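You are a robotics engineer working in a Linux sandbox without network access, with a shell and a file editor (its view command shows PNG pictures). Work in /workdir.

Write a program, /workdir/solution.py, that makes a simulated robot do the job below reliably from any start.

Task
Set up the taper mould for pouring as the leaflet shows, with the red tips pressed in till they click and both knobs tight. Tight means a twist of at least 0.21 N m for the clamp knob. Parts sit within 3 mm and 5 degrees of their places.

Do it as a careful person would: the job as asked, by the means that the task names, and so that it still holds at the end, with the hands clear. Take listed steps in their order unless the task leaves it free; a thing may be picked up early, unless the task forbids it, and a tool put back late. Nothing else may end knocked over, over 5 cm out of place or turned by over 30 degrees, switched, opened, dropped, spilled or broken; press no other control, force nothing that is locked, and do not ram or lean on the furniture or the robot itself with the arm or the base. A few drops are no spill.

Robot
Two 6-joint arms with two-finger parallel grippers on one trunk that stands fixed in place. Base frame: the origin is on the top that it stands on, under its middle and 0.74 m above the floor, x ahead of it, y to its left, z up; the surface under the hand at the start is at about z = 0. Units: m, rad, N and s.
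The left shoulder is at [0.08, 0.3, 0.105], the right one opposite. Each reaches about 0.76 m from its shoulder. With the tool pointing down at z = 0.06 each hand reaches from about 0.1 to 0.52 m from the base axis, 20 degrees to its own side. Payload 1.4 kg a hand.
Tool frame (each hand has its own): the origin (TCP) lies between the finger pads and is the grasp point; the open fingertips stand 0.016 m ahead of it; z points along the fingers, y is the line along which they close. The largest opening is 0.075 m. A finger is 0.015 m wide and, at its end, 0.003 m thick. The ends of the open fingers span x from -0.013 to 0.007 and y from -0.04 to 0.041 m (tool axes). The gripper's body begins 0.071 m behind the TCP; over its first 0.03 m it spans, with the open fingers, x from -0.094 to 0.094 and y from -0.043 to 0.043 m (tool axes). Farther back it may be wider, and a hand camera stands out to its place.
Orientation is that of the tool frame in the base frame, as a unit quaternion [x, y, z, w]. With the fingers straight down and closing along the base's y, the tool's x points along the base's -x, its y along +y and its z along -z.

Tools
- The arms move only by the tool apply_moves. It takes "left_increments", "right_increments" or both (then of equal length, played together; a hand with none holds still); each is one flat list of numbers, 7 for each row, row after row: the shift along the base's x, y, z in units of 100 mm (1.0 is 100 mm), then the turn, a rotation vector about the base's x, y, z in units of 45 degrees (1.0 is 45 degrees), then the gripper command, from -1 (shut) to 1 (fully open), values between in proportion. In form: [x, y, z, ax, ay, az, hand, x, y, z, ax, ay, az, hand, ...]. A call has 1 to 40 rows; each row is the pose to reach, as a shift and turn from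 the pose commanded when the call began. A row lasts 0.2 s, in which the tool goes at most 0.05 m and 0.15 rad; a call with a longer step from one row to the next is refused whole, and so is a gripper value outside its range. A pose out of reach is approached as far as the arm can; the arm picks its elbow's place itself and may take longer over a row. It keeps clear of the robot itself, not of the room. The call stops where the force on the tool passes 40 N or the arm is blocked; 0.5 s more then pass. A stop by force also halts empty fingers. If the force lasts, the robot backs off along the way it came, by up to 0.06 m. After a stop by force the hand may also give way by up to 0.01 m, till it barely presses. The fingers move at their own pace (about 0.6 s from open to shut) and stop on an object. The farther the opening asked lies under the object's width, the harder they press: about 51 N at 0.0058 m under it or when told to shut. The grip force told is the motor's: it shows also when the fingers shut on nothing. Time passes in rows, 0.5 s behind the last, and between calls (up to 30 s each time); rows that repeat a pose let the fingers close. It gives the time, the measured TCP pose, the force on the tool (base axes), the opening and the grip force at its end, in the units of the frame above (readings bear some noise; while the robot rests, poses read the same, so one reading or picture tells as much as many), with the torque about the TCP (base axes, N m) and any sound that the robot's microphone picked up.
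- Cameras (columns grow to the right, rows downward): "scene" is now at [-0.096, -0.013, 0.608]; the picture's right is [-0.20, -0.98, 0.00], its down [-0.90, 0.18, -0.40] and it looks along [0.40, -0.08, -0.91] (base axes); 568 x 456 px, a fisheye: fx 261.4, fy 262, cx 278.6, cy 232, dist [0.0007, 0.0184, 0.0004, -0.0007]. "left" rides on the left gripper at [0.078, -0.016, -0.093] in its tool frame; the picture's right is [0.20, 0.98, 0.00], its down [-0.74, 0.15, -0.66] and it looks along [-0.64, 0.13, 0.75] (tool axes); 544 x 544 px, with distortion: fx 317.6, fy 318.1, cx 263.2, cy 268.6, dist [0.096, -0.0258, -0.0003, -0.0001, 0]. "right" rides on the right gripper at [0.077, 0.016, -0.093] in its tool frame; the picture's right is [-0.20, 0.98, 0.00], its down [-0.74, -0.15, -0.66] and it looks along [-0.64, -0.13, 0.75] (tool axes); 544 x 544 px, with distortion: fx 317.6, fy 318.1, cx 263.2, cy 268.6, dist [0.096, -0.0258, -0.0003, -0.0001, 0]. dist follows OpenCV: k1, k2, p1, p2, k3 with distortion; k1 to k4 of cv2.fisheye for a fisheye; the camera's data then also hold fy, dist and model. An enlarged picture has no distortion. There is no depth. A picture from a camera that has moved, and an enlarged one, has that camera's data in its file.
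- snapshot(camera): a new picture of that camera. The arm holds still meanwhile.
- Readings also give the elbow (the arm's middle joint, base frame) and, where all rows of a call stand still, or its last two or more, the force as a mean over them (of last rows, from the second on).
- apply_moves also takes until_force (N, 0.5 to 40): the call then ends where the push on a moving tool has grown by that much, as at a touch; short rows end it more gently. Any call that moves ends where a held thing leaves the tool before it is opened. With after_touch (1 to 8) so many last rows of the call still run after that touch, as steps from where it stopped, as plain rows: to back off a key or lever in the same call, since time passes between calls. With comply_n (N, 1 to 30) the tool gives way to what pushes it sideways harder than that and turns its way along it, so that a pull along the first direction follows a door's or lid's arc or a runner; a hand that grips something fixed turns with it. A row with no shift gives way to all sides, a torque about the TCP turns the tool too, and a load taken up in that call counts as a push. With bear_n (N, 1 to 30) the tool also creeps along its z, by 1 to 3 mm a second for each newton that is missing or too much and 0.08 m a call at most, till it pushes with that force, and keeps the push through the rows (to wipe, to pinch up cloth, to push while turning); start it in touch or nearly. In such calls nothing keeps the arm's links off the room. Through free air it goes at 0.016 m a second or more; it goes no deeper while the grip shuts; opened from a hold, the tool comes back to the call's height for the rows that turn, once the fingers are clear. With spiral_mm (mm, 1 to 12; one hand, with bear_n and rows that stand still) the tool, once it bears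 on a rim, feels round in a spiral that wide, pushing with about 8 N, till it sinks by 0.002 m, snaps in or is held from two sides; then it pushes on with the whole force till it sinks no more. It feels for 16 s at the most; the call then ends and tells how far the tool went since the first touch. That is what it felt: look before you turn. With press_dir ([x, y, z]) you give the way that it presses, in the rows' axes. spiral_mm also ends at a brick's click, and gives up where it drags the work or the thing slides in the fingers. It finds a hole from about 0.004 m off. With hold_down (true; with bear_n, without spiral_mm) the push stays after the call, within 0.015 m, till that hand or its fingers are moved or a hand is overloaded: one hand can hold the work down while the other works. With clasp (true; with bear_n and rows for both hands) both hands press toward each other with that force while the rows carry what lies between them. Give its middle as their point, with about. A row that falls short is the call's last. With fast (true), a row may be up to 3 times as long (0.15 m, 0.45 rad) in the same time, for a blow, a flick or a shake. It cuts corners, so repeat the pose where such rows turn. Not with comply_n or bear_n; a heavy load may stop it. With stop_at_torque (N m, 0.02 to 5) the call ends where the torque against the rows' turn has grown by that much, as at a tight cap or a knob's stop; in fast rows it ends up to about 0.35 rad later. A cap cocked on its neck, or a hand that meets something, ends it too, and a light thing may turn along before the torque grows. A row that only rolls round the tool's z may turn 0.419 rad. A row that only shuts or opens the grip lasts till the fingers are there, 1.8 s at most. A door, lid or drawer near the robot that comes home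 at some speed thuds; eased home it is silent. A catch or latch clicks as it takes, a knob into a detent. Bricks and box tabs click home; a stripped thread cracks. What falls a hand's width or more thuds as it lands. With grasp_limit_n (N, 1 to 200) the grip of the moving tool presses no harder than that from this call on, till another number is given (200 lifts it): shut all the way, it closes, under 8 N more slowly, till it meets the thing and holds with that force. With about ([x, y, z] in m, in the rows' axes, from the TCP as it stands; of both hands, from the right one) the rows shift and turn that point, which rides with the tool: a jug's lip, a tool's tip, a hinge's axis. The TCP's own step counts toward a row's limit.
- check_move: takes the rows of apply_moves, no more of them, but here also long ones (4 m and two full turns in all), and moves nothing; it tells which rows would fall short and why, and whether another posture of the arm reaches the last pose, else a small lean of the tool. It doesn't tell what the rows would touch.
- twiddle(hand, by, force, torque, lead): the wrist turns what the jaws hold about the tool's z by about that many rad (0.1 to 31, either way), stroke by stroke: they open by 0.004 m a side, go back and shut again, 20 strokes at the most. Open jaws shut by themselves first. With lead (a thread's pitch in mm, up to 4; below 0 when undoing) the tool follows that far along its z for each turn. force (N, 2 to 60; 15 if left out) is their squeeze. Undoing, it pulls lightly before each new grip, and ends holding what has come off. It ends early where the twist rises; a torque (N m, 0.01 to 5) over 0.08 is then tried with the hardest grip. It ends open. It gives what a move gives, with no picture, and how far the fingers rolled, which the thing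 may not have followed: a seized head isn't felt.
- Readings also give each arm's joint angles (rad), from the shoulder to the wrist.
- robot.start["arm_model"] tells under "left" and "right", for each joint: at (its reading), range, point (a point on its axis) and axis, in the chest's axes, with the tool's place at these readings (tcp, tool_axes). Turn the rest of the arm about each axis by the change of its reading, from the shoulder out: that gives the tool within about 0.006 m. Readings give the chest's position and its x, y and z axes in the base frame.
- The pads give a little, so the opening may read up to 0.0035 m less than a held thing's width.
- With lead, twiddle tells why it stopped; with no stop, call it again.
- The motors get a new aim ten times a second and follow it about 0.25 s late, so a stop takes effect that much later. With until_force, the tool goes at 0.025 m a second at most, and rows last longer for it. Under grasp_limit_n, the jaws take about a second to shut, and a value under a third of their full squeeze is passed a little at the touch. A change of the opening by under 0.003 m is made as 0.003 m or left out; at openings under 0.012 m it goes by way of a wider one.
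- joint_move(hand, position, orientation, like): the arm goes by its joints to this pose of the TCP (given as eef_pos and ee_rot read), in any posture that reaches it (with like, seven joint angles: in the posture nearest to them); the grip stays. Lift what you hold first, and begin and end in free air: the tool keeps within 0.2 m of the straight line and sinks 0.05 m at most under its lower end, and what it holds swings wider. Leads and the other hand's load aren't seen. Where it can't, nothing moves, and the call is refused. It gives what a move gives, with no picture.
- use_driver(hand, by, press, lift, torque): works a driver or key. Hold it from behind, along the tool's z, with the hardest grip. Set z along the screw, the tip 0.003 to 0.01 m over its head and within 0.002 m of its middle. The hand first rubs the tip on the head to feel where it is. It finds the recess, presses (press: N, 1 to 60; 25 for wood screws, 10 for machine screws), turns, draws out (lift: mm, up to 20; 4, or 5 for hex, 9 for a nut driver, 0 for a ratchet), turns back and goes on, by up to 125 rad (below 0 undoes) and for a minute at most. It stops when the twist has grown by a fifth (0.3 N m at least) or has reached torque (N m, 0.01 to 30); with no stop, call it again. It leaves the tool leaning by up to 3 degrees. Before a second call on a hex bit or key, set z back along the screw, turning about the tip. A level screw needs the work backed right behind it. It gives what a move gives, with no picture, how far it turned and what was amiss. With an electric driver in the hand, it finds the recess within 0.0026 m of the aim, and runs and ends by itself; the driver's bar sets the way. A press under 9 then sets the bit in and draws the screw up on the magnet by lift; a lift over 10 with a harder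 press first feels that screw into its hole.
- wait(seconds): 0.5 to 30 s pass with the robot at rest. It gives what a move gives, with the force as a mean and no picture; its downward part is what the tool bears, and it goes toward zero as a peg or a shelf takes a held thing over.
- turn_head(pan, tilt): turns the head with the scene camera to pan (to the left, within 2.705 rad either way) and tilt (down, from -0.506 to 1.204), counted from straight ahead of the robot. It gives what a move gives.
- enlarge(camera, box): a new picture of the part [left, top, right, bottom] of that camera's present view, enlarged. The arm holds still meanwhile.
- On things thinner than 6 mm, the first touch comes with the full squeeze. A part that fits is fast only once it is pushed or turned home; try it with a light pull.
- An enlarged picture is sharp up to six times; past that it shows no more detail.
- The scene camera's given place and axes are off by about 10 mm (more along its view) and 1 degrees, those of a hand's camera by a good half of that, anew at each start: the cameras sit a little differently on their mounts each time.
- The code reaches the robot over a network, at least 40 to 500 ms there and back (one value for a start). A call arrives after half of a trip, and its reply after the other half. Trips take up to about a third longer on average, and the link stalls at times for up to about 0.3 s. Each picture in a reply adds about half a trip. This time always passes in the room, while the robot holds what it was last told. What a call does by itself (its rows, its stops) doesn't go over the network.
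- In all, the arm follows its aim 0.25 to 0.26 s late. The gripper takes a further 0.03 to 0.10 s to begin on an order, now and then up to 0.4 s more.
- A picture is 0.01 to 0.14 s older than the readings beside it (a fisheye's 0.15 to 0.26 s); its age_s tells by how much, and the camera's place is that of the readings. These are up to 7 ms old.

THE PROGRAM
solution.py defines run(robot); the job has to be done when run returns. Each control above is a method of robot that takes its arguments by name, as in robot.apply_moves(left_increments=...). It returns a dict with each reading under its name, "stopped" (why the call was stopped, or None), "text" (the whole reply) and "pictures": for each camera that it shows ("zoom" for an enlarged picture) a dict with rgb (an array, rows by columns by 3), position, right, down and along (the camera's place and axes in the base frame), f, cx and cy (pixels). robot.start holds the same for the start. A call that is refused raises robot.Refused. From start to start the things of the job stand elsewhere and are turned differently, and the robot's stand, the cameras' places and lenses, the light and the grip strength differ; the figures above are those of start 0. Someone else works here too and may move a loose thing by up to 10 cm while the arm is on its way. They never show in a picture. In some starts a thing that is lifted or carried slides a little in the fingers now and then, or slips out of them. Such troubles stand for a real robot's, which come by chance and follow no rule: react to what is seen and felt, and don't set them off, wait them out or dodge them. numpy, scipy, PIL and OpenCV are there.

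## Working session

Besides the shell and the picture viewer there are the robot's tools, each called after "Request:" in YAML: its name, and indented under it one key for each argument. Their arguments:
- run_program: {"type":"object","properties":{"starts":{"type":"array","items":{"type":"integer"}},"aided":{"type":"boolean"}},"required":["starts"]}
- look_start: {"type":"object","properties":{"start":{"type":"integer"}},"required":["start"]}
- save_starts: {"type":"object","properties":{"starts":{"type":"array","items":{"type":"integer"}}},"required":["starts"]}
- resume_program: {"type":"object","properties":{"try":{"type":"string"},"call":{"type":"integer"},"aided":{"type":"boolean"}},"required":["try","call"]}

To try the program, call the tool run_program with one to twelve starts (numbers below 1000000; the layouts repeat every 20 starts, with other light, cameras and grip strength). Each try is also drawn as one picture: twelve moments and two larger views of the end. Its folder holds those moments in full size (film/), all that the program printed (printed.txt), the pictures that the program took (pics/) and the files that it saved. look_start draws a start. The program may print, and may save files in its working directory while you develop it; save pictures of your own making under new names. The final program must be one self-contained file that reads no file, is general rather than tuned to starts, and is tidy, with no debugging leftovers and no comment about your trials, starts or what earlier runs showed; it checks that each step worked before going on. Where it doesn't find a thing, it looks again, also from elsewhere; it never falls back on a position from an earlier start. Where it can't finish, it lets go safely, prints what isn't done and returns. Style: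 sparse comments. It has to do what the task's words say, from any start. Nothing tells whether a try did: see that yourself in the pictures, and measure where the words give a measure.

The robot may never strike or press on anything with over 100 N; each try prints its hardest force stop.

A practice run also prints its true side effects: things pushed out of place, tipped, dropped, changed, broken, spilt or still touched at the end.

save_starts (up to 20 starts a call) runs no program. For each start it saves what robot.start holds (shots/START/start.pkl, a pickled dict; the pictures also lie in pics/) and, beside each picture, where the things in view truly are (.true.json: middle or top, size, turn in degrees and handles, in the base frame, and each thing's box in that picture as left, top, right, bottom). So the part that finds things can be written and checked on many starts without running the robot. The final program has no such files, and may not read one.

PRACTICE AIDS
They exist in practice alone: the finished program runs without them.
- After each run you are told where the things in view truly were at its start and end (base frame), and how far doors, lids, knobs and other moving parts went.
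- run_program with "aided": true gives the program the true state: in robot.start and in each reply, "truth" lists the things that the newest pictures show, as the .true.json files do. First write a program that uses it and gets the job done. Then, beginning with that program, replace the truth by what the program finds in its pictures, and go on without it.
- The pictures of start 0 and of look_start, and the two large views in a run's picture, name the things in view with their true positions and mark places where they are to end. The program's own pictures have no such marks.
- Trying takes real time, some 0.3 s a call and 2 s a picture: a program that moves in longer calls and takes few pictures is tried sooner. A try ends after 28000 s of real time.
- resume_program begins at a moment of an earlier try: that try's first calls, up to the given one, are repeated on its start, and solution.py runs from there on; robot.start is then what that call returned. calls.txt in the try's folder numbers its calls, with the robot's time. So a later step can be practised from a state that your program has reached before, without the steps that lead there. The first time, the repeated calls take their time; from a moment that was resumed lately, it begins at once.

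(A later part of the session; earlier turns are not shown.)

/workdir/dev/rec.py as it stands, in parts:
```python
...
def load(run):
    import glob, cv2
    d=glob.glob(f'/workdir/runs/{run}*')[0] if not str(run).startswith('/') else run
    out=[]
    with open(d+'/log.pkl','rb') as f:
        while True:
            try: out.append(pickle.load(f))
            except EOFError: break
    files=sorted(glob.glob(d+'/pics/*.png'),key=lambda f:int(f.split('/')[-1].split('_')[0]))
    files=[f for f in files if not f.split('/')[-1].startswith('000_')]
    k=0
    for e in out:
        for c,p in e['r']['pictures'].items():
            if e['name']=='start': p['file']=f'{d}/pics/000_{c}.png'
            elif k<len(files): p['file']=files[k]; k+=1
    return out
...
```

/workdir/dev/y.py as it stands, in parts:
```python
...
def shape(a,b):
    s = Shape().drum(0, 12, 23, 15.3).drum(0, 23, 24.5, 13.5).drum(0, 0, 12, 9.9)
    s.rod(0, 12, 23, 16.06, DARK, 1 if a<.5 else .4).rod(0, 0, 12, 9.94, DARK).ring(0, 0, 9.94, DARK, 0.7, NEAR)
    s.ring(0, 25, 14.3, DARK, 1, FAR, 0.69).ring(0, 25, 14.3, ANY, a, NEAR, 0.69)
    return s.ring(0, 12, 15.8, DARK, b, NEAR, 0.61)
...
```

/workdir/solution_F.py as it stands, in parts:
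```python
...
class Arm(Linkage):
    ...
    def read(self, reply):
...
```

Request:
run_program:
  starts: [160,162,163,164,165,170,173,174,176,177,178,179]
  aided: false

```text
start 160: the program ran to its end; ended at 1627 s after 1269 calls; force stops 0; side effects: none; picture: runs/043_start160/film.png
truly, at the start (base frame, m): mould base middle [0.249, -0.202, 0.068], turned -90.0 degrees; mould tube middle [0.33, 0.218, 0.06], turned -93.0 degrees; mould tube middle [0.327, 0.17, 0.06], turned -93.0 degrees; mould tube middle [0.325, 0.123, 0.06], turned -93.0 degrees; wick pin middle [0.261, -0.5, 0.085], turned -87.0 degrees; mould tube middle [0.323, 0.075, 0.06], turned -93.0 degrees; wick pin middle [0.263, -0.545, 0.085], turned -87.0 degrees; mould tube middle [0.32, 0.027, 0.06], turned -93.0 degrees; wick pin middle [0.265, -0.589, 0.085], turned -87.0 degrees; tube brace middle [0.441, -0.369, 0.017], turned -86.0 degrees; pouring trough middle [0.432, 0.024, 0.014], turned -96.0 degrees; wick bridge middle [0.357, -0.219, 0.006], turned -91.0 degrees; mould tip middle [0.309, 0.338, 0.012], turned 142.0 degrees; mould tip middle [0.219, 0.109, 0.012], turned -159.0 degrees; mould tip middle [0.081, 0.119, 0.012], turned -46.0 degrees; mould tip middle [0.141, -0.113, 0.012], turned 107.0 degrees
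truly, at the end (base frame, m): mould base middle [0.249, -0.202, 0.068], turned -90.0 degrees; mould tube middle [0.249, -0.122, 0.072], turned -93.0 degrees; wick pin middle [0.25, -0.122, 0.09], turned 42.0 degrees; mould tube middle [0.249, -0.162, 0.071], turned -82.0 degrees; wick pin middle [0.25, -0.162, 0.089], turned -18.0 degrees; mould tube middle [0.249, -0.202, 0.071], turned -83.0 degrees; wick pin middle [0.249, -0.202, 0.089], turned -8.0 degrees; mould tube middle [0.248, -0.242, 0.071], turned -104.0 degrees; wick pin middle [0.25, -0.242, 0.089], turned -18.0 degrees; mould tube middle [0.248, -0.282, 0.071], turned -63.0 degrees; wick pin middle [0.249, -0.283, 0.089], turned -27.0 degrees; tube brace middle [0.249, -0.202, 0.075], turned 90.0 degrees; pouring trough middle [0.249, -0.202, 0.129], turned -90.0 degrees; wick bridge middle [0.249, -0.203, 0.14], turned -90.0 degrees; mould tip middle [0.249, -0.122, 0.02], turned 144.0 degrees; mould tip middle [0.249, -0.202, 0.019], turned -149.0 degrees
The mould is set up.

start 162: the program ran to its end; ended at 1729 s after 1118 calls; force stops 0; side effects: none; picture: runs/043_start162/film.png
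truly, at the start (base frame, m): mould base middle [0.346, 0.062, 0.068], turned -92.0 degrees; mould tube middle [0.286, 0.485, 0.06], turned -67.0 degrees; wick pin middle [0.388, -0.159, 0.085], turned -86.0 degrees; mould tube middle [0.304, 0.441, 0.06], turned -67.0 degrees; wick pin middle [0.39, -0.204, 0.085], turned -86.0 degrees; mould tube middle [0.323, 0.396, 0.06], turned -67.0 degrees; wick pin middle [0.393, -0.249, 0.085], turned -86.0 degrees; mould tube middle [0.342, 0.352, 0.06], turned -67.0 degrees; wick pin middle [0.396, -0.294, 0.085], turned -86.0 degrees; mould tube middle [0.36, 0.308, 0.06], turned -67.0 degrees; wick pin middle [0.399, -0.339, 0.085], turned -86.0 degrees; tube brace middle [0.49, -0.14, 0.017], turned -89.0 degrees; pouring trough middle [0.484, 0.262, 0.014], turned -97.0 degrees; wick bridge middle [0.142, 0.125, 0.006], turned -22.0 degrees; mould tip middle [0.107, 0.476, 0.012], turned -177.0 degrees; mould tip middle [0.161, 0.35, 0.012], turned 57.0 degrees
truly, at the end (base frame, m): mould base middle [0.346, 0.063, 0.068], turned -92.0 degrees; mould tube middle [0.348, 0.143, 0.072], turned -177.0 degrees; wick pin middle [0.349, 0.143, 0.09], turned -116.0 degrees; mould tube middle [0.347, 0.102, 0.072], turned 132.0 degrees; wick pin middle [0.347, 0.103, 0.089], turned -7.0 degrees; mould tube middle [0.345, 0.063, 0.071], turned -117.0 degrees; wick pin middle [0.346, 0.063, 0.089], turned -7.0 degrees; mould tube middle [0.344, 0.022, 0.071], turned -107.0 degrees; wick pin middle [0.345, 0.024, 0.089], turned -8.0 degrees; mould tube middle [0.343, -0.017, 0.071], turned -147.0 degrees; wick pin middle [0.343, -0.016, 0.089], turned 13.0 degrees; tube brace middle [0.345, 0.063, 0.075], turned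 -92.0 degrees; pouring trough middle [0.346, 0.063, 0.129], turned 88.0 degrees; wick bridge middle [0.346, 0.063, 0.14], turned -92.0 degrees; mould tip middle [0.346, 0.062, 0.02], turned -7.0 degrees; mould tip middle [0.343, -0.017, 0.019], turned -12.0 degrees
The mould is set up.

start 163: the program ran to its end; ended at 1484 s after 986 calls; force stops 0; side effects: none; picture: runs/043_start163/film.png
truly, at the start (base frame, m): mould base middle [0.349, 0.146, 0.068], turned -90.0 degrees; mould tube middle [0.332, 0.552, 0.06], turned -100.0 degrees; wick pin middle [0.401, -0.078, 0.085], turned -92.0 degrees; wick pin middle [0.399, -0.123, 0.085], turned -92.0 degrees; wick pin middle [0.397, -0.168, 0.085], turned -92.0 degrees; mould tube middle [0.308, 0.41, 0.06], turned -100.0 degrees; wick pin middle [0.395, -0.213, 0.085], turned -92.0 degrees; mould tube middle [0.3, 0.363, 0.06], turned -100.0 degrees; wick pin middle [0.394, -0.258, 0.085], turned -92.0 degrees; tube brace middle [0.478, -0.033, 0.017], turned -90.0 degrees; pouring trough middle [0.464, 0.33, 0.014], turned -85.0 degrees; wick bridge middle [0.244, 0.14, 0.006], turned -96.0 degrees; mould tip middle [0.102, 0.519, 0.012], turned -139.0 degrees; mould tip middle [0.19, 0.566, 0.012], turned -77.0 degrees; mould tip middle [0.234, 0.335, 0.012], turned -24.0 degrees; mould tip middle [0.156, 0.113, 0.012], turned -23.0 degrees
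truly, at the end (base frame, m): mould base middle [0.349, 0.146, 0.068], turned -90.0 degrees; mould tube middle [0.348, 0.226, 0.072], turned -180.0 degrees; wick pin middle [0.35, 0.226, 0.09], turned -82.0 degrees; mould tube middle [0.349, 0.186, 0.071], turned 110.0 degrees; wick pin middle [0.35, 0.186, 0.089], turned -43.0 degrees; mould tube middle [0.349, 0.146, 0.071], turned 110.0 degrees; wick pin middle [0.35, 0.146, 0.089], turned -3.0 degrees; mould tube middle [0.349, 0.106, 0.071], turned 110.0 degrees; wick pin middle [0.35, 0.107, 0.089], turned -3.0 degrees; mould tube middle [0.349, 0.066, 0.071], turned 160.0 degrees; wick pin middle [0.35, 0.067, 0.089], turned -21.0 degrees; tube brace middle [0.349, 0.146, 0.075], turned -90.0 degrees; pouring trough middle [0.349, 0.146, 0.129], turned -90.0 degrees; wick bridge middle [0.35, 0.146, 0.14], turned -90.0 degrees; mould tip middle [0.349, 0.146, 0.019], turned 40.0 degrees; mould tip middle [0.349, 0.226, 0.02], turned -41.0 degrees
The mould is set up.

start 164: the program ran to its end; ended at 1789 s after 1042 calls; force stops 0; side effects: none; picture: runs/043_start164/film.png
truly, at the start (base frame, m): mould base middle [0.284, 0.054, 0.068], turned -88.0 degrees; mould tube middle [0.378, 0.469, 0.06], turned -85.0 degrees; wick pin middle [0.325, -0.166, 0.085], turned -73.0 degrees; mould tube middle [0.382, 0.421, 0.06], turned -85.0 degrees; wick pin middle [0.338, -0.209, 0.085], turned -73.0 degrees; mould tube middle [0.387, 0.373, 0.06], turned -85.0 degrees; wick pin middle [0.351, -0.252, 0.085], turned -73.0 degrees; mould tube middle [0.391, 0.325, 0.06], turned -85.0 degrees; wick pin middle [0.364, -0.295, 0.085], turned -73.0 degrees; mould tube middle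 [0.395, 0.277, 0.06], turned -85.0 degrees; wick pin middle [0.377, -0.338, 0.085], turned -73.0 degrees; tube brace middle [0.487, -0.082, 0.017], turned -86.0 degrees; pouring trough middle [0.469, 0.274, 0.014], turned -93.0 degrees; wick bridge middle [0.186, -0.097, 0.006], turned -90.0 degrees; mould tip middle [0.271, 0.572, 0.012], turned -65.0 degrees; mould tip middle [0.181, 0.173, 0.012], turned 161.0 degrees
truly, at the end (base frame, m): mould base middle [0.284, 0.054, 0.068], turned -88.0 degrees; mould tube middle [0.282, 0.134, 0.072], turned 176.0 degrees; wick pin middle [0.282, 0.135, 0.09], turned -4.0 degrees; mould tube middle [0.282, 0.094, 0.071], turned 136.0 degrees; wick pin middle [0.283, 0.096, 0.089], turned -4.0 degrees; mould tube middle [0.284, 0.054, 0.071], turned 134.0 degrees; wick pin middle [0.283, 0.056, 0.089], turned 6.0 degrees; mould tube middle [0.284, 0.014, 0.071], turned -114.0 degrees; wick pin middle [0.285, 0.016, 0.089], turned 6.0 degrees; mould tube middle [0.286, -0.025, 0.071], turned -164.0 degrees; wick pin middle [0.286, -0.024, 0.089], turned 26.0 degrees; tube brace middle [0.283, 0.055, 0.075], turned -89.0 degrees; pouring trough middle [0.284, 0.054, 0.129], turned -89.0 degrees; wick bridge middle [0.284, 0.055, 0.14], turned -88.0 degrees; mould tip middle [0.282, 0.134, 0.02], turned -115.0 degrees; mould tip middle [0.285, 0.014, 0.019], turned 180.0 degrees
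The mould is set up.

start 165: the program ran to its end; ended at 1717 s after 1067 calls; force stops 0; side effects: none; picture: runs/043_start165/film.png
truly, at the start (base frame, m): mould base middle [0.267, -0.19, 0.068], turned -88.0 degrees; mould tube middle [0.345, 0.236, 0.06], turned -103.0 degrees; mould tube middle [0.334, 0.189, 0.06], turned -103.0 degrees; mould tube middle [0.323, 0.142, 0.06], turned -103.0 degrees; mould tube middle [0.312, 0.095, 0.06], turned -103.0 degrees; wick pin middle [0.282, -0.551, 0.085], turned -120.0 degrees; mould tube middle [0.302, 0.049, 0.06], turned -103.0 degrees; wick pin middle [0.259, -0.59, 0.085], turned -120.0 degrees; tube brace middle [0.439, -0.377, 0.017], turned -90.0 degrees; pouring trough middle [0.445, -0.022, 0.014], turned -92.0 degrees; wick bridge middle [0.348, -0.261, 0.006], turned -94.0 degrees; mould tip middle [0.531, 0.063, 0.012], turned -54.0 degrees; mould tip middle [0.081, -0.12, 0.012], turned -179.0 degrees; mould tip middle [0.172, 0.13, 0.012], turned -75.0 degrees; mould tip middle [0.183, -0.185, 0.012], turned 108.0 degrees; mould tip middle [0.169, -0.275, 0.012], turned 167.0 degrees
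truly, at the end (base frame, m): mould base middle [0.266, -0.191, 0.068], turned -88.0 degrees; mould tube middle [0.264, -0.11, 0.072], turned -83.0 degrees; wick pin middle [0.265, -0.11, 0.09], turned 35.0 degrees; mould tube middle [0.265, -0.15, 0.071], turned -113.0 degrees; wick pin middle [0.266, -0.149, 0.09], turned -20.0 degrees; mould tube middle [0.266, -0.191, 0.071], turned -103.0 degrees; wick pin middle [0.268, -0.19, 0.089], turned -8.0 degrees; mould tube middle [0.268, -0.23, 0.071], turned -93.0 degrees; wick pin middle [0.269, -0.23, 0.089], turned -23.0 degrees; mould tube middle [0.269, -0.27, 0.071], turned -83.0 degrees; wick pin middle [0.27, -0.27, 0.089], turned -22.0 degrees; tube brace middle [0.266, -0.19, 0.075], turned 92.0 degrees; pouring trough middle [0.267, -0.191, 0.129], turned -88.0 degrees; wick bridge middle [0.268, -0.19, 0.14], turned -88.0 degrees; mould tip middle [0.265, -0.151, 0.02], turned -41.0 degrees; mould tip middle [0.266, -0.191, 0.019], turned -129.0 degrees
Looking again: the tip is not where it was
The mould is set up.

start 170: the program ran to its end; ended at 2224 s after 1333 calls; force stops 0; side effects: none; picture: runs/043_start170/film.png
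truly, at the start (base frame, m): mould base middle [0.256, 0.258, 0.068], turned -84.0 degrees; mould tube middle [0.278, 0.673, 0.06], turned -90.0 degrees; wick pin middle [0.192, 0.02, 0.085], turned -86.0 degrees; mould tube middle [0.278, 0.625, 0.06], turned -90.0 degrees; wick pin middle [0.195, -0.025, 0.085], turned -86.0 degrees; mould tube middle [0.278, 0.577, 0.06], turned -90.0 degrees; wick pin middle [0.198, -0.07, 0.085], turned -86.0 degrees; mould tube middle [0.278, 0.529, 0.06], turned -90.0 degrees; wick pin middle [0.201, -0.114, 0.085], turned -86.0 degrees; mould tube middle [0.278, 0.481, 0.06], turned -90.0 degrees; wick pin middle [0.204, -0.159, 0.085], turned -86.0 degrees; tube brace middle [0.375, 0.071, 0.017], turned -91.0 degrees; pouring trough middle [0.381, 0.444, 0.014], turned -93.0 degrees; wick bridge middle [-0.026, 0.352, 0.006], turned 94.0 degrees; mould tip middle [0.178, 0.544, 0.012], turned 121.0 degrees; mould tip middle [0.113, 0.722, 0.012], turned -77.0 degrees
truly, at the end (base frame, m): mould base middle [0.256, 0.258, 0.068], turned -84.0 degrees; mould tube middle [0.248, 0.338, 0.071], turned -111.0 degrees; wick pin middle [0.247, 0.337, 0.089], turned 4.0 degrees; mould tube middle [0.252, 0.298, 0.071], turned 140.0 degrees; wick pin middle [0.251, 0.297, 0.089], turned -7.0 degrees; mould tube middle [0.256, 0.258, 0.071], turned 120.0 degrees; wick pin middle [0.255, 0.257, 0.089], turned -36.0 degrees; mould tube middle [0.259, 0.218, 0.071], turned 120.0 degrees; wick pin middle [0.263, 0.177, 0.09], turned -7.0 degrees; mould tube middle [0.263, 0.178, 0.072], turned 150.0 degrees; wick pin middle [0.259, 0.217, 0.089], turned -21.0 degrees; tube brace middle [0.255, 0.258, 0.075], turned -84.0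 degrees; pouring trough middle [0.255, 0.258, 0.129], turned 96.0 degrees; wick bridge middle [0.254, 0.257, 0.14], turned -84.0 degrees; mould tip middle [0.26, 0.218, 0.02], turned -31.0 degrees; mould tip middle [0.248, 0.337, 0.019], turned 142.0 degrees
Looking again: the pin doesn't go in
Looking again: the pin doesn't go in
Looking again: there is no place for the pin
Looking again: there is no place for the pin
The mould is set up.

start 173: the program ran to its end; ended at 2143 s after 1289 calls; force stops 0; side effects: none; picture: runs/043_start173/film.png
truly, at the start (base frame, m): mould base middle [0.275, 0.046, 0.068], turned -88.0 degrees; mould tube middle [0.394, 0.447, 0.06], turned -96.0 degrees; wick pin middle [0.365, -0.165, 0.085], turned -80.0 degrees; mould tube middle [0.389, 0.399, 0.06], turned -96.0 degrees; wick pin middle [0.373, -0.21, 0.085], turned -80.0 degrees; mould tube middle [0.384, 0.352, 0.06], turned -96.0 degrees; wick pin middle [0.381, -0.254, 0.085], turned -80.0 degrees; mould tube middle [0.379, 0.304, 0.06], turned -96.0 degrees; wick pin middle [0.39, -0.298, 0.085], turned -80.0 degrees; mould tube middle [0.374, 0.256, 0.06], turned -96.0 degrees; wick pin middle [0.398, -0.343, 0.085], turned -80.0 degrees; tube brace middle [0.48, -0.115, 0.017], turned -89.0 degrees; pouring trough middle [0.48, 0.254, 0.014], turned -85.0 degrees; wick bridge middle [0.393, 0.096, 0.006], turned 83.0 degrees; mould tip middle [0.228, 0.27, 0.012], turned 146.0 degrees; mould tip middle [0.167, 0.517, 0.012], turned -46.0 degrees
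truly, at the end (base frame, m): mould base middle [0.275, 0.046, 0.068], turned -88.0 degrees; mould tube middle [0.271, 0.126, 0.072], turned 174.0 degrees; wick pin middle [0.272, 0.128, 0.09], turned -2.0 degrees; mould tube middle [0.273, 0.086, 0.071], turned 134.0 degrees; wick pin middle [0.273, 0.088, 0.089], turned 0.0 degrees; mould tube middle [0.274, 0.046, 0.071], turned 134.0 degrees; wick pin middle [0.275, 0.048, 0.089], turned -1.0 degrees; mould tube middle [0.276, 0.006, 0.071], turned 125.0 degrees; wick pin middle [0.277, 0.008, 0.089], turned 0.0 degrees; mould tube middle [0.277, -0.034, 0.071], turned -175.0 degrees; wick pin middle [0.278, -0.032, 0.089], turned 10.0 degrees; tube brace middle [0.274, 0.046, 0.075], turned -88.0 degrees; pouring trough middle [0.275, 0.046, 0.129], turned -88.0 degrees; wick bridge middle [0.275, 0.047, 0.14], turned 92.0 degrees; mould tip middle [0.276, 0.007, 0.019], turned 35.0 degrees; mould tip middle [0.275, 0.046, 0.019], turned -177.0 degrees
Looking again: the tip is not where it was
Looking again: the tip lies otherwise than it seemed
The mould is set up.

start 174: the program ran to its end; ended at 2025 s after 1048 calls; force stops 1, the hardest at 40 N; side effects: none; picture: runs/043_start174/film.png
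truly, at the start (base frame, m): mould base middle [0.318, 0.047, 0.068], turned -84.0 degrees; mould tube middle [0.392, 0.48, 0.06], turned -90.0 degrees; wick pin middle [0.362, -0.198, 0.085], turned -88.0 degrees; mould tube middle [0.392, 0.432, 0.06], turned -90.0 degrees; wick pin middle [0.363, -0.243, 0.085], turned -88.0 degrees; mould tube middle [0.392, 0.384, 0.06], turned -90.0 degrees; wick pin middle [0.364, -0.288, 0.085], turned -88.0 degrees; mould tube middle [0.392, 0.336, 0.06], turned -90.0 degrees; wick pin middle [0.366, -0.332, 0.085], turned -88.0 degrees; mould tube middle [0.391, 0.288, 0.06], turned -90.0 degrees; wick pin middle [0.367, -0.377, 0.085], turned -88.0 degrees; tube brace middle [0.483, -0.175, 0.017], turned -94.0 degrees; pouring trough middle [0.491, 0.226, 0.014], turned -89.0 degrees; wick bridge middle [0.408, 0.052, 0.006], turned -90.0 degrees; mould tip middle [0.293, 0.309, 0.012], turned 172.0 degrees; mould tip middle [0.201, 0.367, 0.012], turned 1.0 degrees
truly, at the end (base frame, m): mould base middle [0.319, 0.047, 0.068], turned -84.0 degrees; mould tube middle [0.311, 0.127, 0.072], turned 160.0 degrees; wick pin middle [0.311, 0.127, 0.09], turned -118.0 degrees; mould tube middle [0.315, 0.087, 0.072], turned 129.0 degrees; wick pin middle [0.315, 0.088, 0.09], turned 2.0 degrees; mould tube middle [0.319, 0.047, 0.071], turned 130.0 degrees; wick pin middle [0.319, 0.048, 0.089], turned 2.0 degrees; mould tube middle [0.323, 0.008, 0.071], turned 130.0 degrees; wick pin middle [0.323, 0.009, 0.089], turned 1.0 degrees; mould tube middle [0.327, -0.032, 0.071], turned -170.0 degrees; wick pin middle [0.327, -0.031, 0.089], turned 1.0 degrees; tube brace middle [0.319, 0.047, 0.075], turned -84.0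 degrees; pouring trough middle [0.319, 0.047, 0.129], turned -84.0 degrees; wick bridge middle [0.319, 0.048, 0.14], turned -84.0 degrees; mould tip middle [0.323, 0.007, 0.019], turned 162.0 degrees; mould tip middle [0.315, 0.087, 0.02], turned 78.0 degrees
Looking again: the arm was stopped
The mould is set up.

start 176: the program ran to its end; ended at 2103 s after 1042 calls; force stops 1, the hardest at 40 N; side effects: none; picture: runs/043_start176/film.png
truly, at the start (base frame, m): mould base middle [0.342, 0.036, 0.068], turned -90.0 degrees; wick pin middle [0.377, -0.21, 0.085], turned -104.0 degrees; wick pin middle [0.366, -0.253, 0.085], turned -104.0 degrees; mould tube middle [0.344, 0.428, 0.06], turned -97.0 degrees; wick pin middle [0.355, -0.297, 0.085], turned -104.0 degrees; mould tube middle [0.337, 0.38, 0.06], turned -97.0 degrees; wick pin middle [0.344, -0.341, 0.085], turned -104.0 degrees; mould tube middle [0.331, 0.333, 0.06], turned -97.0 degrees; wick pin middle [0.333, -0.384, 0.085], turned -104.0 degrees; tube brace middle [0.472, -0.102, 0.017], turned -93.0 degrees; pouring trough middle [0.492, 0.249, 0.014], turned -94.0 degrees; wick bridge middle [0.41, 0.183, 0.006], turned 90.0 degrees; mould tip middle [0.354, 0.253, 0.012], turned 164.0 degrees; mould tip middle [0.236, 0.151, 0.012], turned 103.0 degrees; mould tip middle [0.143, 0.079, 0.012], turned 154.0 degrees; mould tip middle [0.189, -0.01, 0.012], turned 77.0 degrees
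truly, at the end (base frame, m): mould base middle [0.342, 0.036, 0.068], turned -90.0 degrees; mould tube middle [0.342, 0.116, 0.071], turned 163.0 degrees; wick pin middle [0.343, 0.115, 0.089], turned -136.0 degrees; mould tube middle [0.342, 0.075, 0.071], turned 113.0 degrees; wick pin middle [0.343, 0.076, 0.089], turned -8.0 degrees; mould tube middle [0.342, 0.035, 0.071], turned 113.0 degrees; wick pin middle [0.343, 0.036, 0.089], turned -5.0 degrees; mould tube middle [0.341, -0.005, 0.071], turned 123.0 degrees; wick pin middle [0.343, -0.004, 0.089], turned 7.0 degrees; mould tube middle [0.342, -0.045, 0.071], turned 173.0 degrees; wick pin middle [0.343, -0.045, 0.089], turned 6.0 degrees; tube brace middle [0.341, 0.035, 0.075], turned -90.0 degrees; pouring trough middle [0.342, 0.035, 0.129], turned -90.0 degrees; wick bridge middle [0.343, 0.036, 0.14], turned 90.0 degrees; mould tip middle [0.342, 0.116, 0.02], turned 142.0 degrees; mould tip middle [0.342, 0.076, 0.019], turned 114.0 degrees
Looking again: the tip is not where it was
The mould is set up.

start 177: the program ran to its end; ended at 1848 s after 1199 calls; force stops 0; side effects: none; picture: runs/043_start177/film.png
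truly, at the start (base frame, m): mould base middle [0.21, 0.078, 0.068], turned 109.0 degrees; mould tube middle [0.366, 0.427, 0.06], turned -92.0 degrees; wick pin middle [0.398, -0.197, 0.085], turned -73.0 degrees; mould tube middle [0.364, 0.379, 0.06], turned -92.0 degrees; wick pin middle [0.398, -0.242, 0.085], turned -103.0 degrees; mould tube middle [0.362, 0.331, 0.06], turned -92.0 degrees; wick pin middle [0.398, -0.289, 0.085], turned -91.0 degrees; mould tube middle [0.36, 0.283, 0.06], turned -92.0 degrees; wick pin middle [0.398, -0.334, 0.085], turned -92.0 degrees; mould tube middle [0.358, 0.235, 0.06], turned -92.0 degrees; wick pin middle [0.398, -0.379, 0.085], turned -90.0 degrees; tube brace middle [0.485, -0.163, 0.017], turned -94.0 degrees; pouring trough middle [0.469, 0.331, 0.014], turned 89.0 degrees; wick bridge middle [0.385, 0.005, 0.006], turned -104.0 degrees; mould tip middle [0.245, 0.577, 0.012], turned 40.0 degrees; mould tip middle [0.294, 0.355, 0.012], turned 15.0 degrees
truly, at the end (base frame, m): mould base middle [0.21, 0.078, 0.068], turned 109.0 degrees; mould tube middle [0.183, 0.154, 0.072], turned -173.0 degrees; wick pin middle [0.183, 0.155, 0.09], turned 47.0 degrees; mould tube middle [0.196, 0.116, 0.071], turned 158.0 degrees; wick pin middle [0.197, 0.117, 0.089], turned -13.0 degrees; mould tube middle [0.209, 0.078, 0.071], turned 138.0 degrees; wick pin middle [0.21, 0.079, 0.089], turned 19.0 degrees; mould tube middle [0.223, 0.04, 0.071], turned 138.0 degrees; wick pin middle [0.224, 0.042, 0.089], turned 17.0 degrees; mould tube middle [0.236, 0.003, 0.071], turned -142.0 degrees; wick pin middle [0.237, 0.004, 0.089], turned 21.0 degrees; tube brace middle [0.209, 0.078, 0.075], turned -71.0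 degrees; pouring trough middle [0.21, 0.078, 0.129], turned -71.0 degrees; wick bridge middle [0.21, 0.079, 0.14], turned -70.0 degrees; mould tip middle [0.183, 0.154, 0.02], turned 30.0 degrees; mould tip middle [0.223, 0.04, 0.019], turned -145.0 degrees
The mould is set up.

start 178: the program ran to its end; ended at 1758 s after 1225 calls; force stops 0; side effects: none; picture: runs/043_start178/film.png
truly, at the start (base frame, m): mould base middle [0.197, 0.136, 0.068], turned 90.0 degrees; mould tube middle [0.288, 0.537, 0.06], turned -93.0 degrees; wick pin middle [0.29, -0.059, 0.085], turned -83.0 degrees; wick pin middle [0.294, -0.103, 0.085], turned -81.0 degrees; wick pin middle [0.296, -0.151, 0.085], turned -73.0 degrees; mould tube middle [0.281, 0.394, 0.06], turned -93.0 degrees; wick pin middle [0.301, -0.193, 0.085], turned -63.0 degrees; mould tube middle [0.278, 0.346, 0.06], turned -93.0 degrees; wick pin middle [0.309, -0.24, 0.085], turned -83.0 degrees; tube brace middle [0.395, -0.032, 0.017], turned -90.0 degrees; pouring trough middle [0.396, 0.374, 0.014], turned -92.0 degrees; wick bridge middle [0.278, 0.129, 0.006], turned -87.0 degrees; mould tip middle [0.0, 0.198, 0.012], turned 78.0 degrees; mould tip middle [0.203, 0.611, 0.012], turned 90.0 degrees; mould tip middle [-0.009, 0.49, 0.012], turned 126.0 degrees; mould tip middle [0.191, 0.518, 0.012], turned -153.0 degrees
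truly, at the end (base frame, m): mould base middle [0.197, 0.136, 0.068], turned 90.0 degrees; mould tube middle [0.197, 0.216, 0.072], turned -173.0 degrees; wick pin middle [0.196, 0.137, 0.089], turned -57.0 degrees; mould tube middle [0.197, 0.176, 0.072], turned 97.0 degrees; wick pin middle [0.195, 0.057, 0.089], turned -40.0 degrees; mould tube middle [0.197, 0.136, 0.071], turned 97.0 degrees; wick pin middle [0.196, 0.097, 0.089], turned -23.0 degrees; mould tube middle [0.196, 0.096, 0.071], turned 107.0 degrees; wick pin middle [0.198, 0.216, 0.09], turned 54.0 degrees; mould tube middle [0.196, 0.056, 0.071], turned 137.0 degrees; wick pin middle [0.197, 0.177, 0.09], turned -3.0 degrees; tube brace middle [0.197, 0.136, 0.075], turned -91.0 degrees; pouring trough middle [0.197, 0.136, 0.129], turned 89.0 degrees; wick bridge middle [0.197, 0.137, 0.14], turned -91.0 degrees; mould tip middle [0.196, 0.056, 0.019], turned 10.0 degrees; mould tip middle [0.197, 0.216, 0.02], turned 70.0 degrees
Looking again: the pin is not gripped
Looking again: the pin is not gripped
Looking again: the pin block is not where it was
Looking again: the pin is out of reach
The mould is set up.

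start 179: the program ran to its end; ended at 1736 s after 1164 calls; force stops 0; side effects: none; picture: runs/043_start179/film.png
truly, at the start (base frame, m): mould base middle [0.323, 0.267, 0.068], turned -87.0 degrees; mould tube middle [0.378, 0.685, 0.06], turned -88.0 degrees; wick pin middle [0.341, 0.001, 0.085], turned -123.0 degrees; mould tube middle [0.379, 0.637, 0.06], turned -88.0 degrees; wick pin middle [0.317, -0.036, 0.085], turned -123.0 degrees; wick pin middle [0.292, -0.074, 0.085], turned -123.0 degrees; wick pin middle [0.268, -0.112, 0.085], turned -123.0 degrees; wick pin middle [0.243, -0.15, 0.085], turned -123.0 degrees; tube brace middle [0.475, 0.097, 0.017], turned -86.0 degrees; pouring trough middle [0.472, 0.445, 0.014], turned -87.0 degrees; wick bridge middle [0.407, 0.203, 0.006], turned -92.0 degrees; mould tip middle [0.247, 0.764, 0.012], turned -172.0 degrees; mould tip middle [0.109, 0.656, 0.012], turned 1.0 degrees; mould tip middle [0.264, 0.642, 0.012], turned -135.0 degrees; mould tip middle [0.051, 0.475, 0.012], turned -86.0 degrees; clamp knob middle [0.176, 0.251, 0.013], turned 23.0 degrees
truly, at the end (base frame, m): mould base middle [0.321, 0.267, 0.068], turned -87.0 degrees; mould tube middle [0.318, 0.347, 0.072], turned -130.0 degrees; wick pin middle [0.319, 0.347, 0.09], turned -58.0 degrees; mould tube middle [0.319, 0.307, 0.071], turned -98.0 degrees; wick pin middle [0.321, 0.307, 0.089], turned -63.0 degrees; mould tube middle [0.321, 0.267, 0.071], turned 142.0 degrees; wick pin middle [0.323, 0.267, 0.089], turned -53.0 degrees; mould tube middle [0.323, 0.227, 0.071], turned 142.0 degrees; wick pin middle [0.324, 0.227, 0.089], turned -54.0 degrees; mould tube middle [0.325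, 0.187, 0.071], turned 162.0 degrees; wick pin middle [0.326, 0.187, 0.089], turned -64.0 degrees; tube brace middle [0.321, 0.267, 0.075], turned -87.0 degrees; pouring trough middle [0.322, 0.267, 0.129], turned 92.0 degrees; wick bridge middle [0.322, 0.267, 0.14], turned 92.0 degrees; mould tip middle [0.318, 0.347, 0.02], turned 99.0 degrees; mould tip middle [0.319, 0.307, 0.02], turned -140.0 degrees
Looking again: the tip is not where it was
Looking again: the arm was held up
The mould is set up.
```

```bash
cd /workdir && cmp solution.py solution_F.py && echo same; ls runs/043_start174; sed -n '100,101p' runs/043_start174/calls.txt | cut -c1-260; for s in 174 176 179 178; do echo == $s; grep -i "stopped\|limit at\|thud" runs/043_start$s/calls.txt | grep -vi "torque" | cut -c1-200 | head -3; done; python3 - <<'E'
import glob,cv2,numpy as np
tiles=[]
for r in sorted(glob.glob('/workdir/runs/043_start1*')):
    f=sorted(glob.glob(r+'/pics/*.png'), key=lambda p:int(''.join(c for c in p.split('/')[-1].split('_')[0] if c.isdigit())))[-6]
    im=cv2.imread(f); h,w=im.shape[:2]; im=cv2.resize(im[h//5:h-h//5],(330,198),interpolation=cv2.INTER_AREA)
    cv2.putText(im,r[-3:],(4,16),0,.55,(0,255,255),2); tiles.append(im)
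cv2.imwrite('/tmp/endF.png',np.vstack([np.hstack(tiles[i:i+4]) for i in range(0,12,4)]))
E
```

```text
same
calls.txt
film
film.png
pics
printed.txt
solution.py
100 180.2 s enlarge
101 180.8 s enlarge
== 174
== 176
== 179
== 178
```

View /tmp/endF.png

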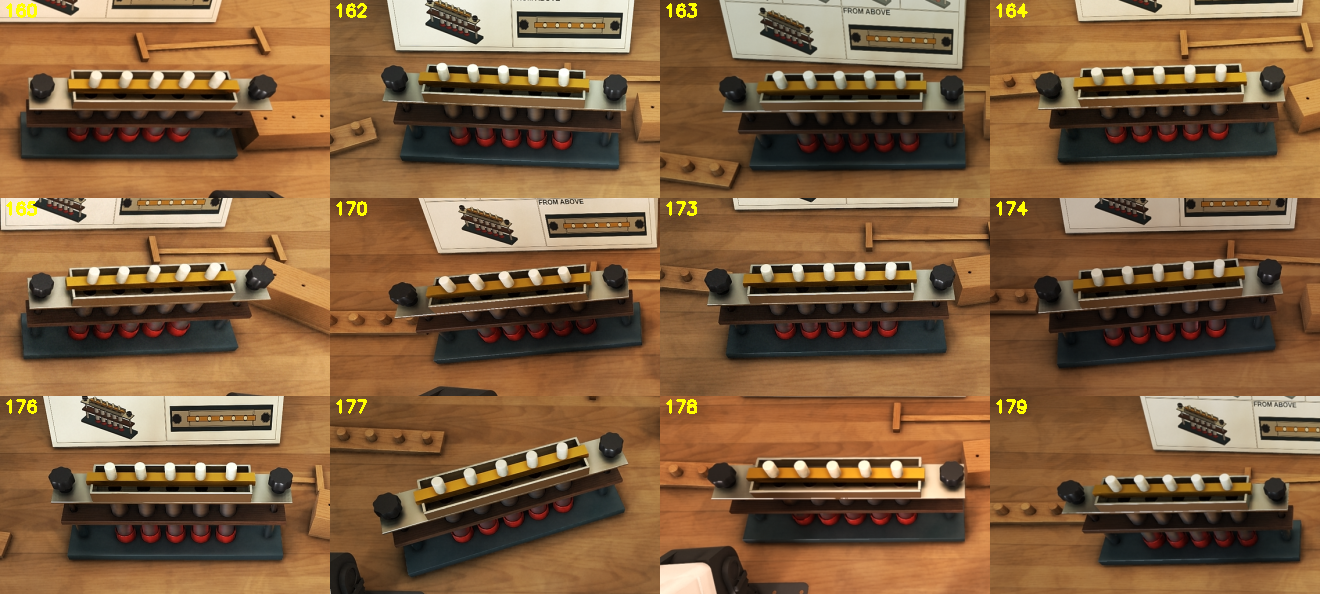

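```bash
cd /workdir && cmp solution.py solution_F.py && echo identical && python3 -c "import ast;ast.parse(open('solution.py').read());print('parses')" && wc -l solution.py && grep -nE "\bopen\(|pickle|np\.load|imread|imwrite|truth" solution.py | head
```

```text
identical
parses
2296 solution.py
```

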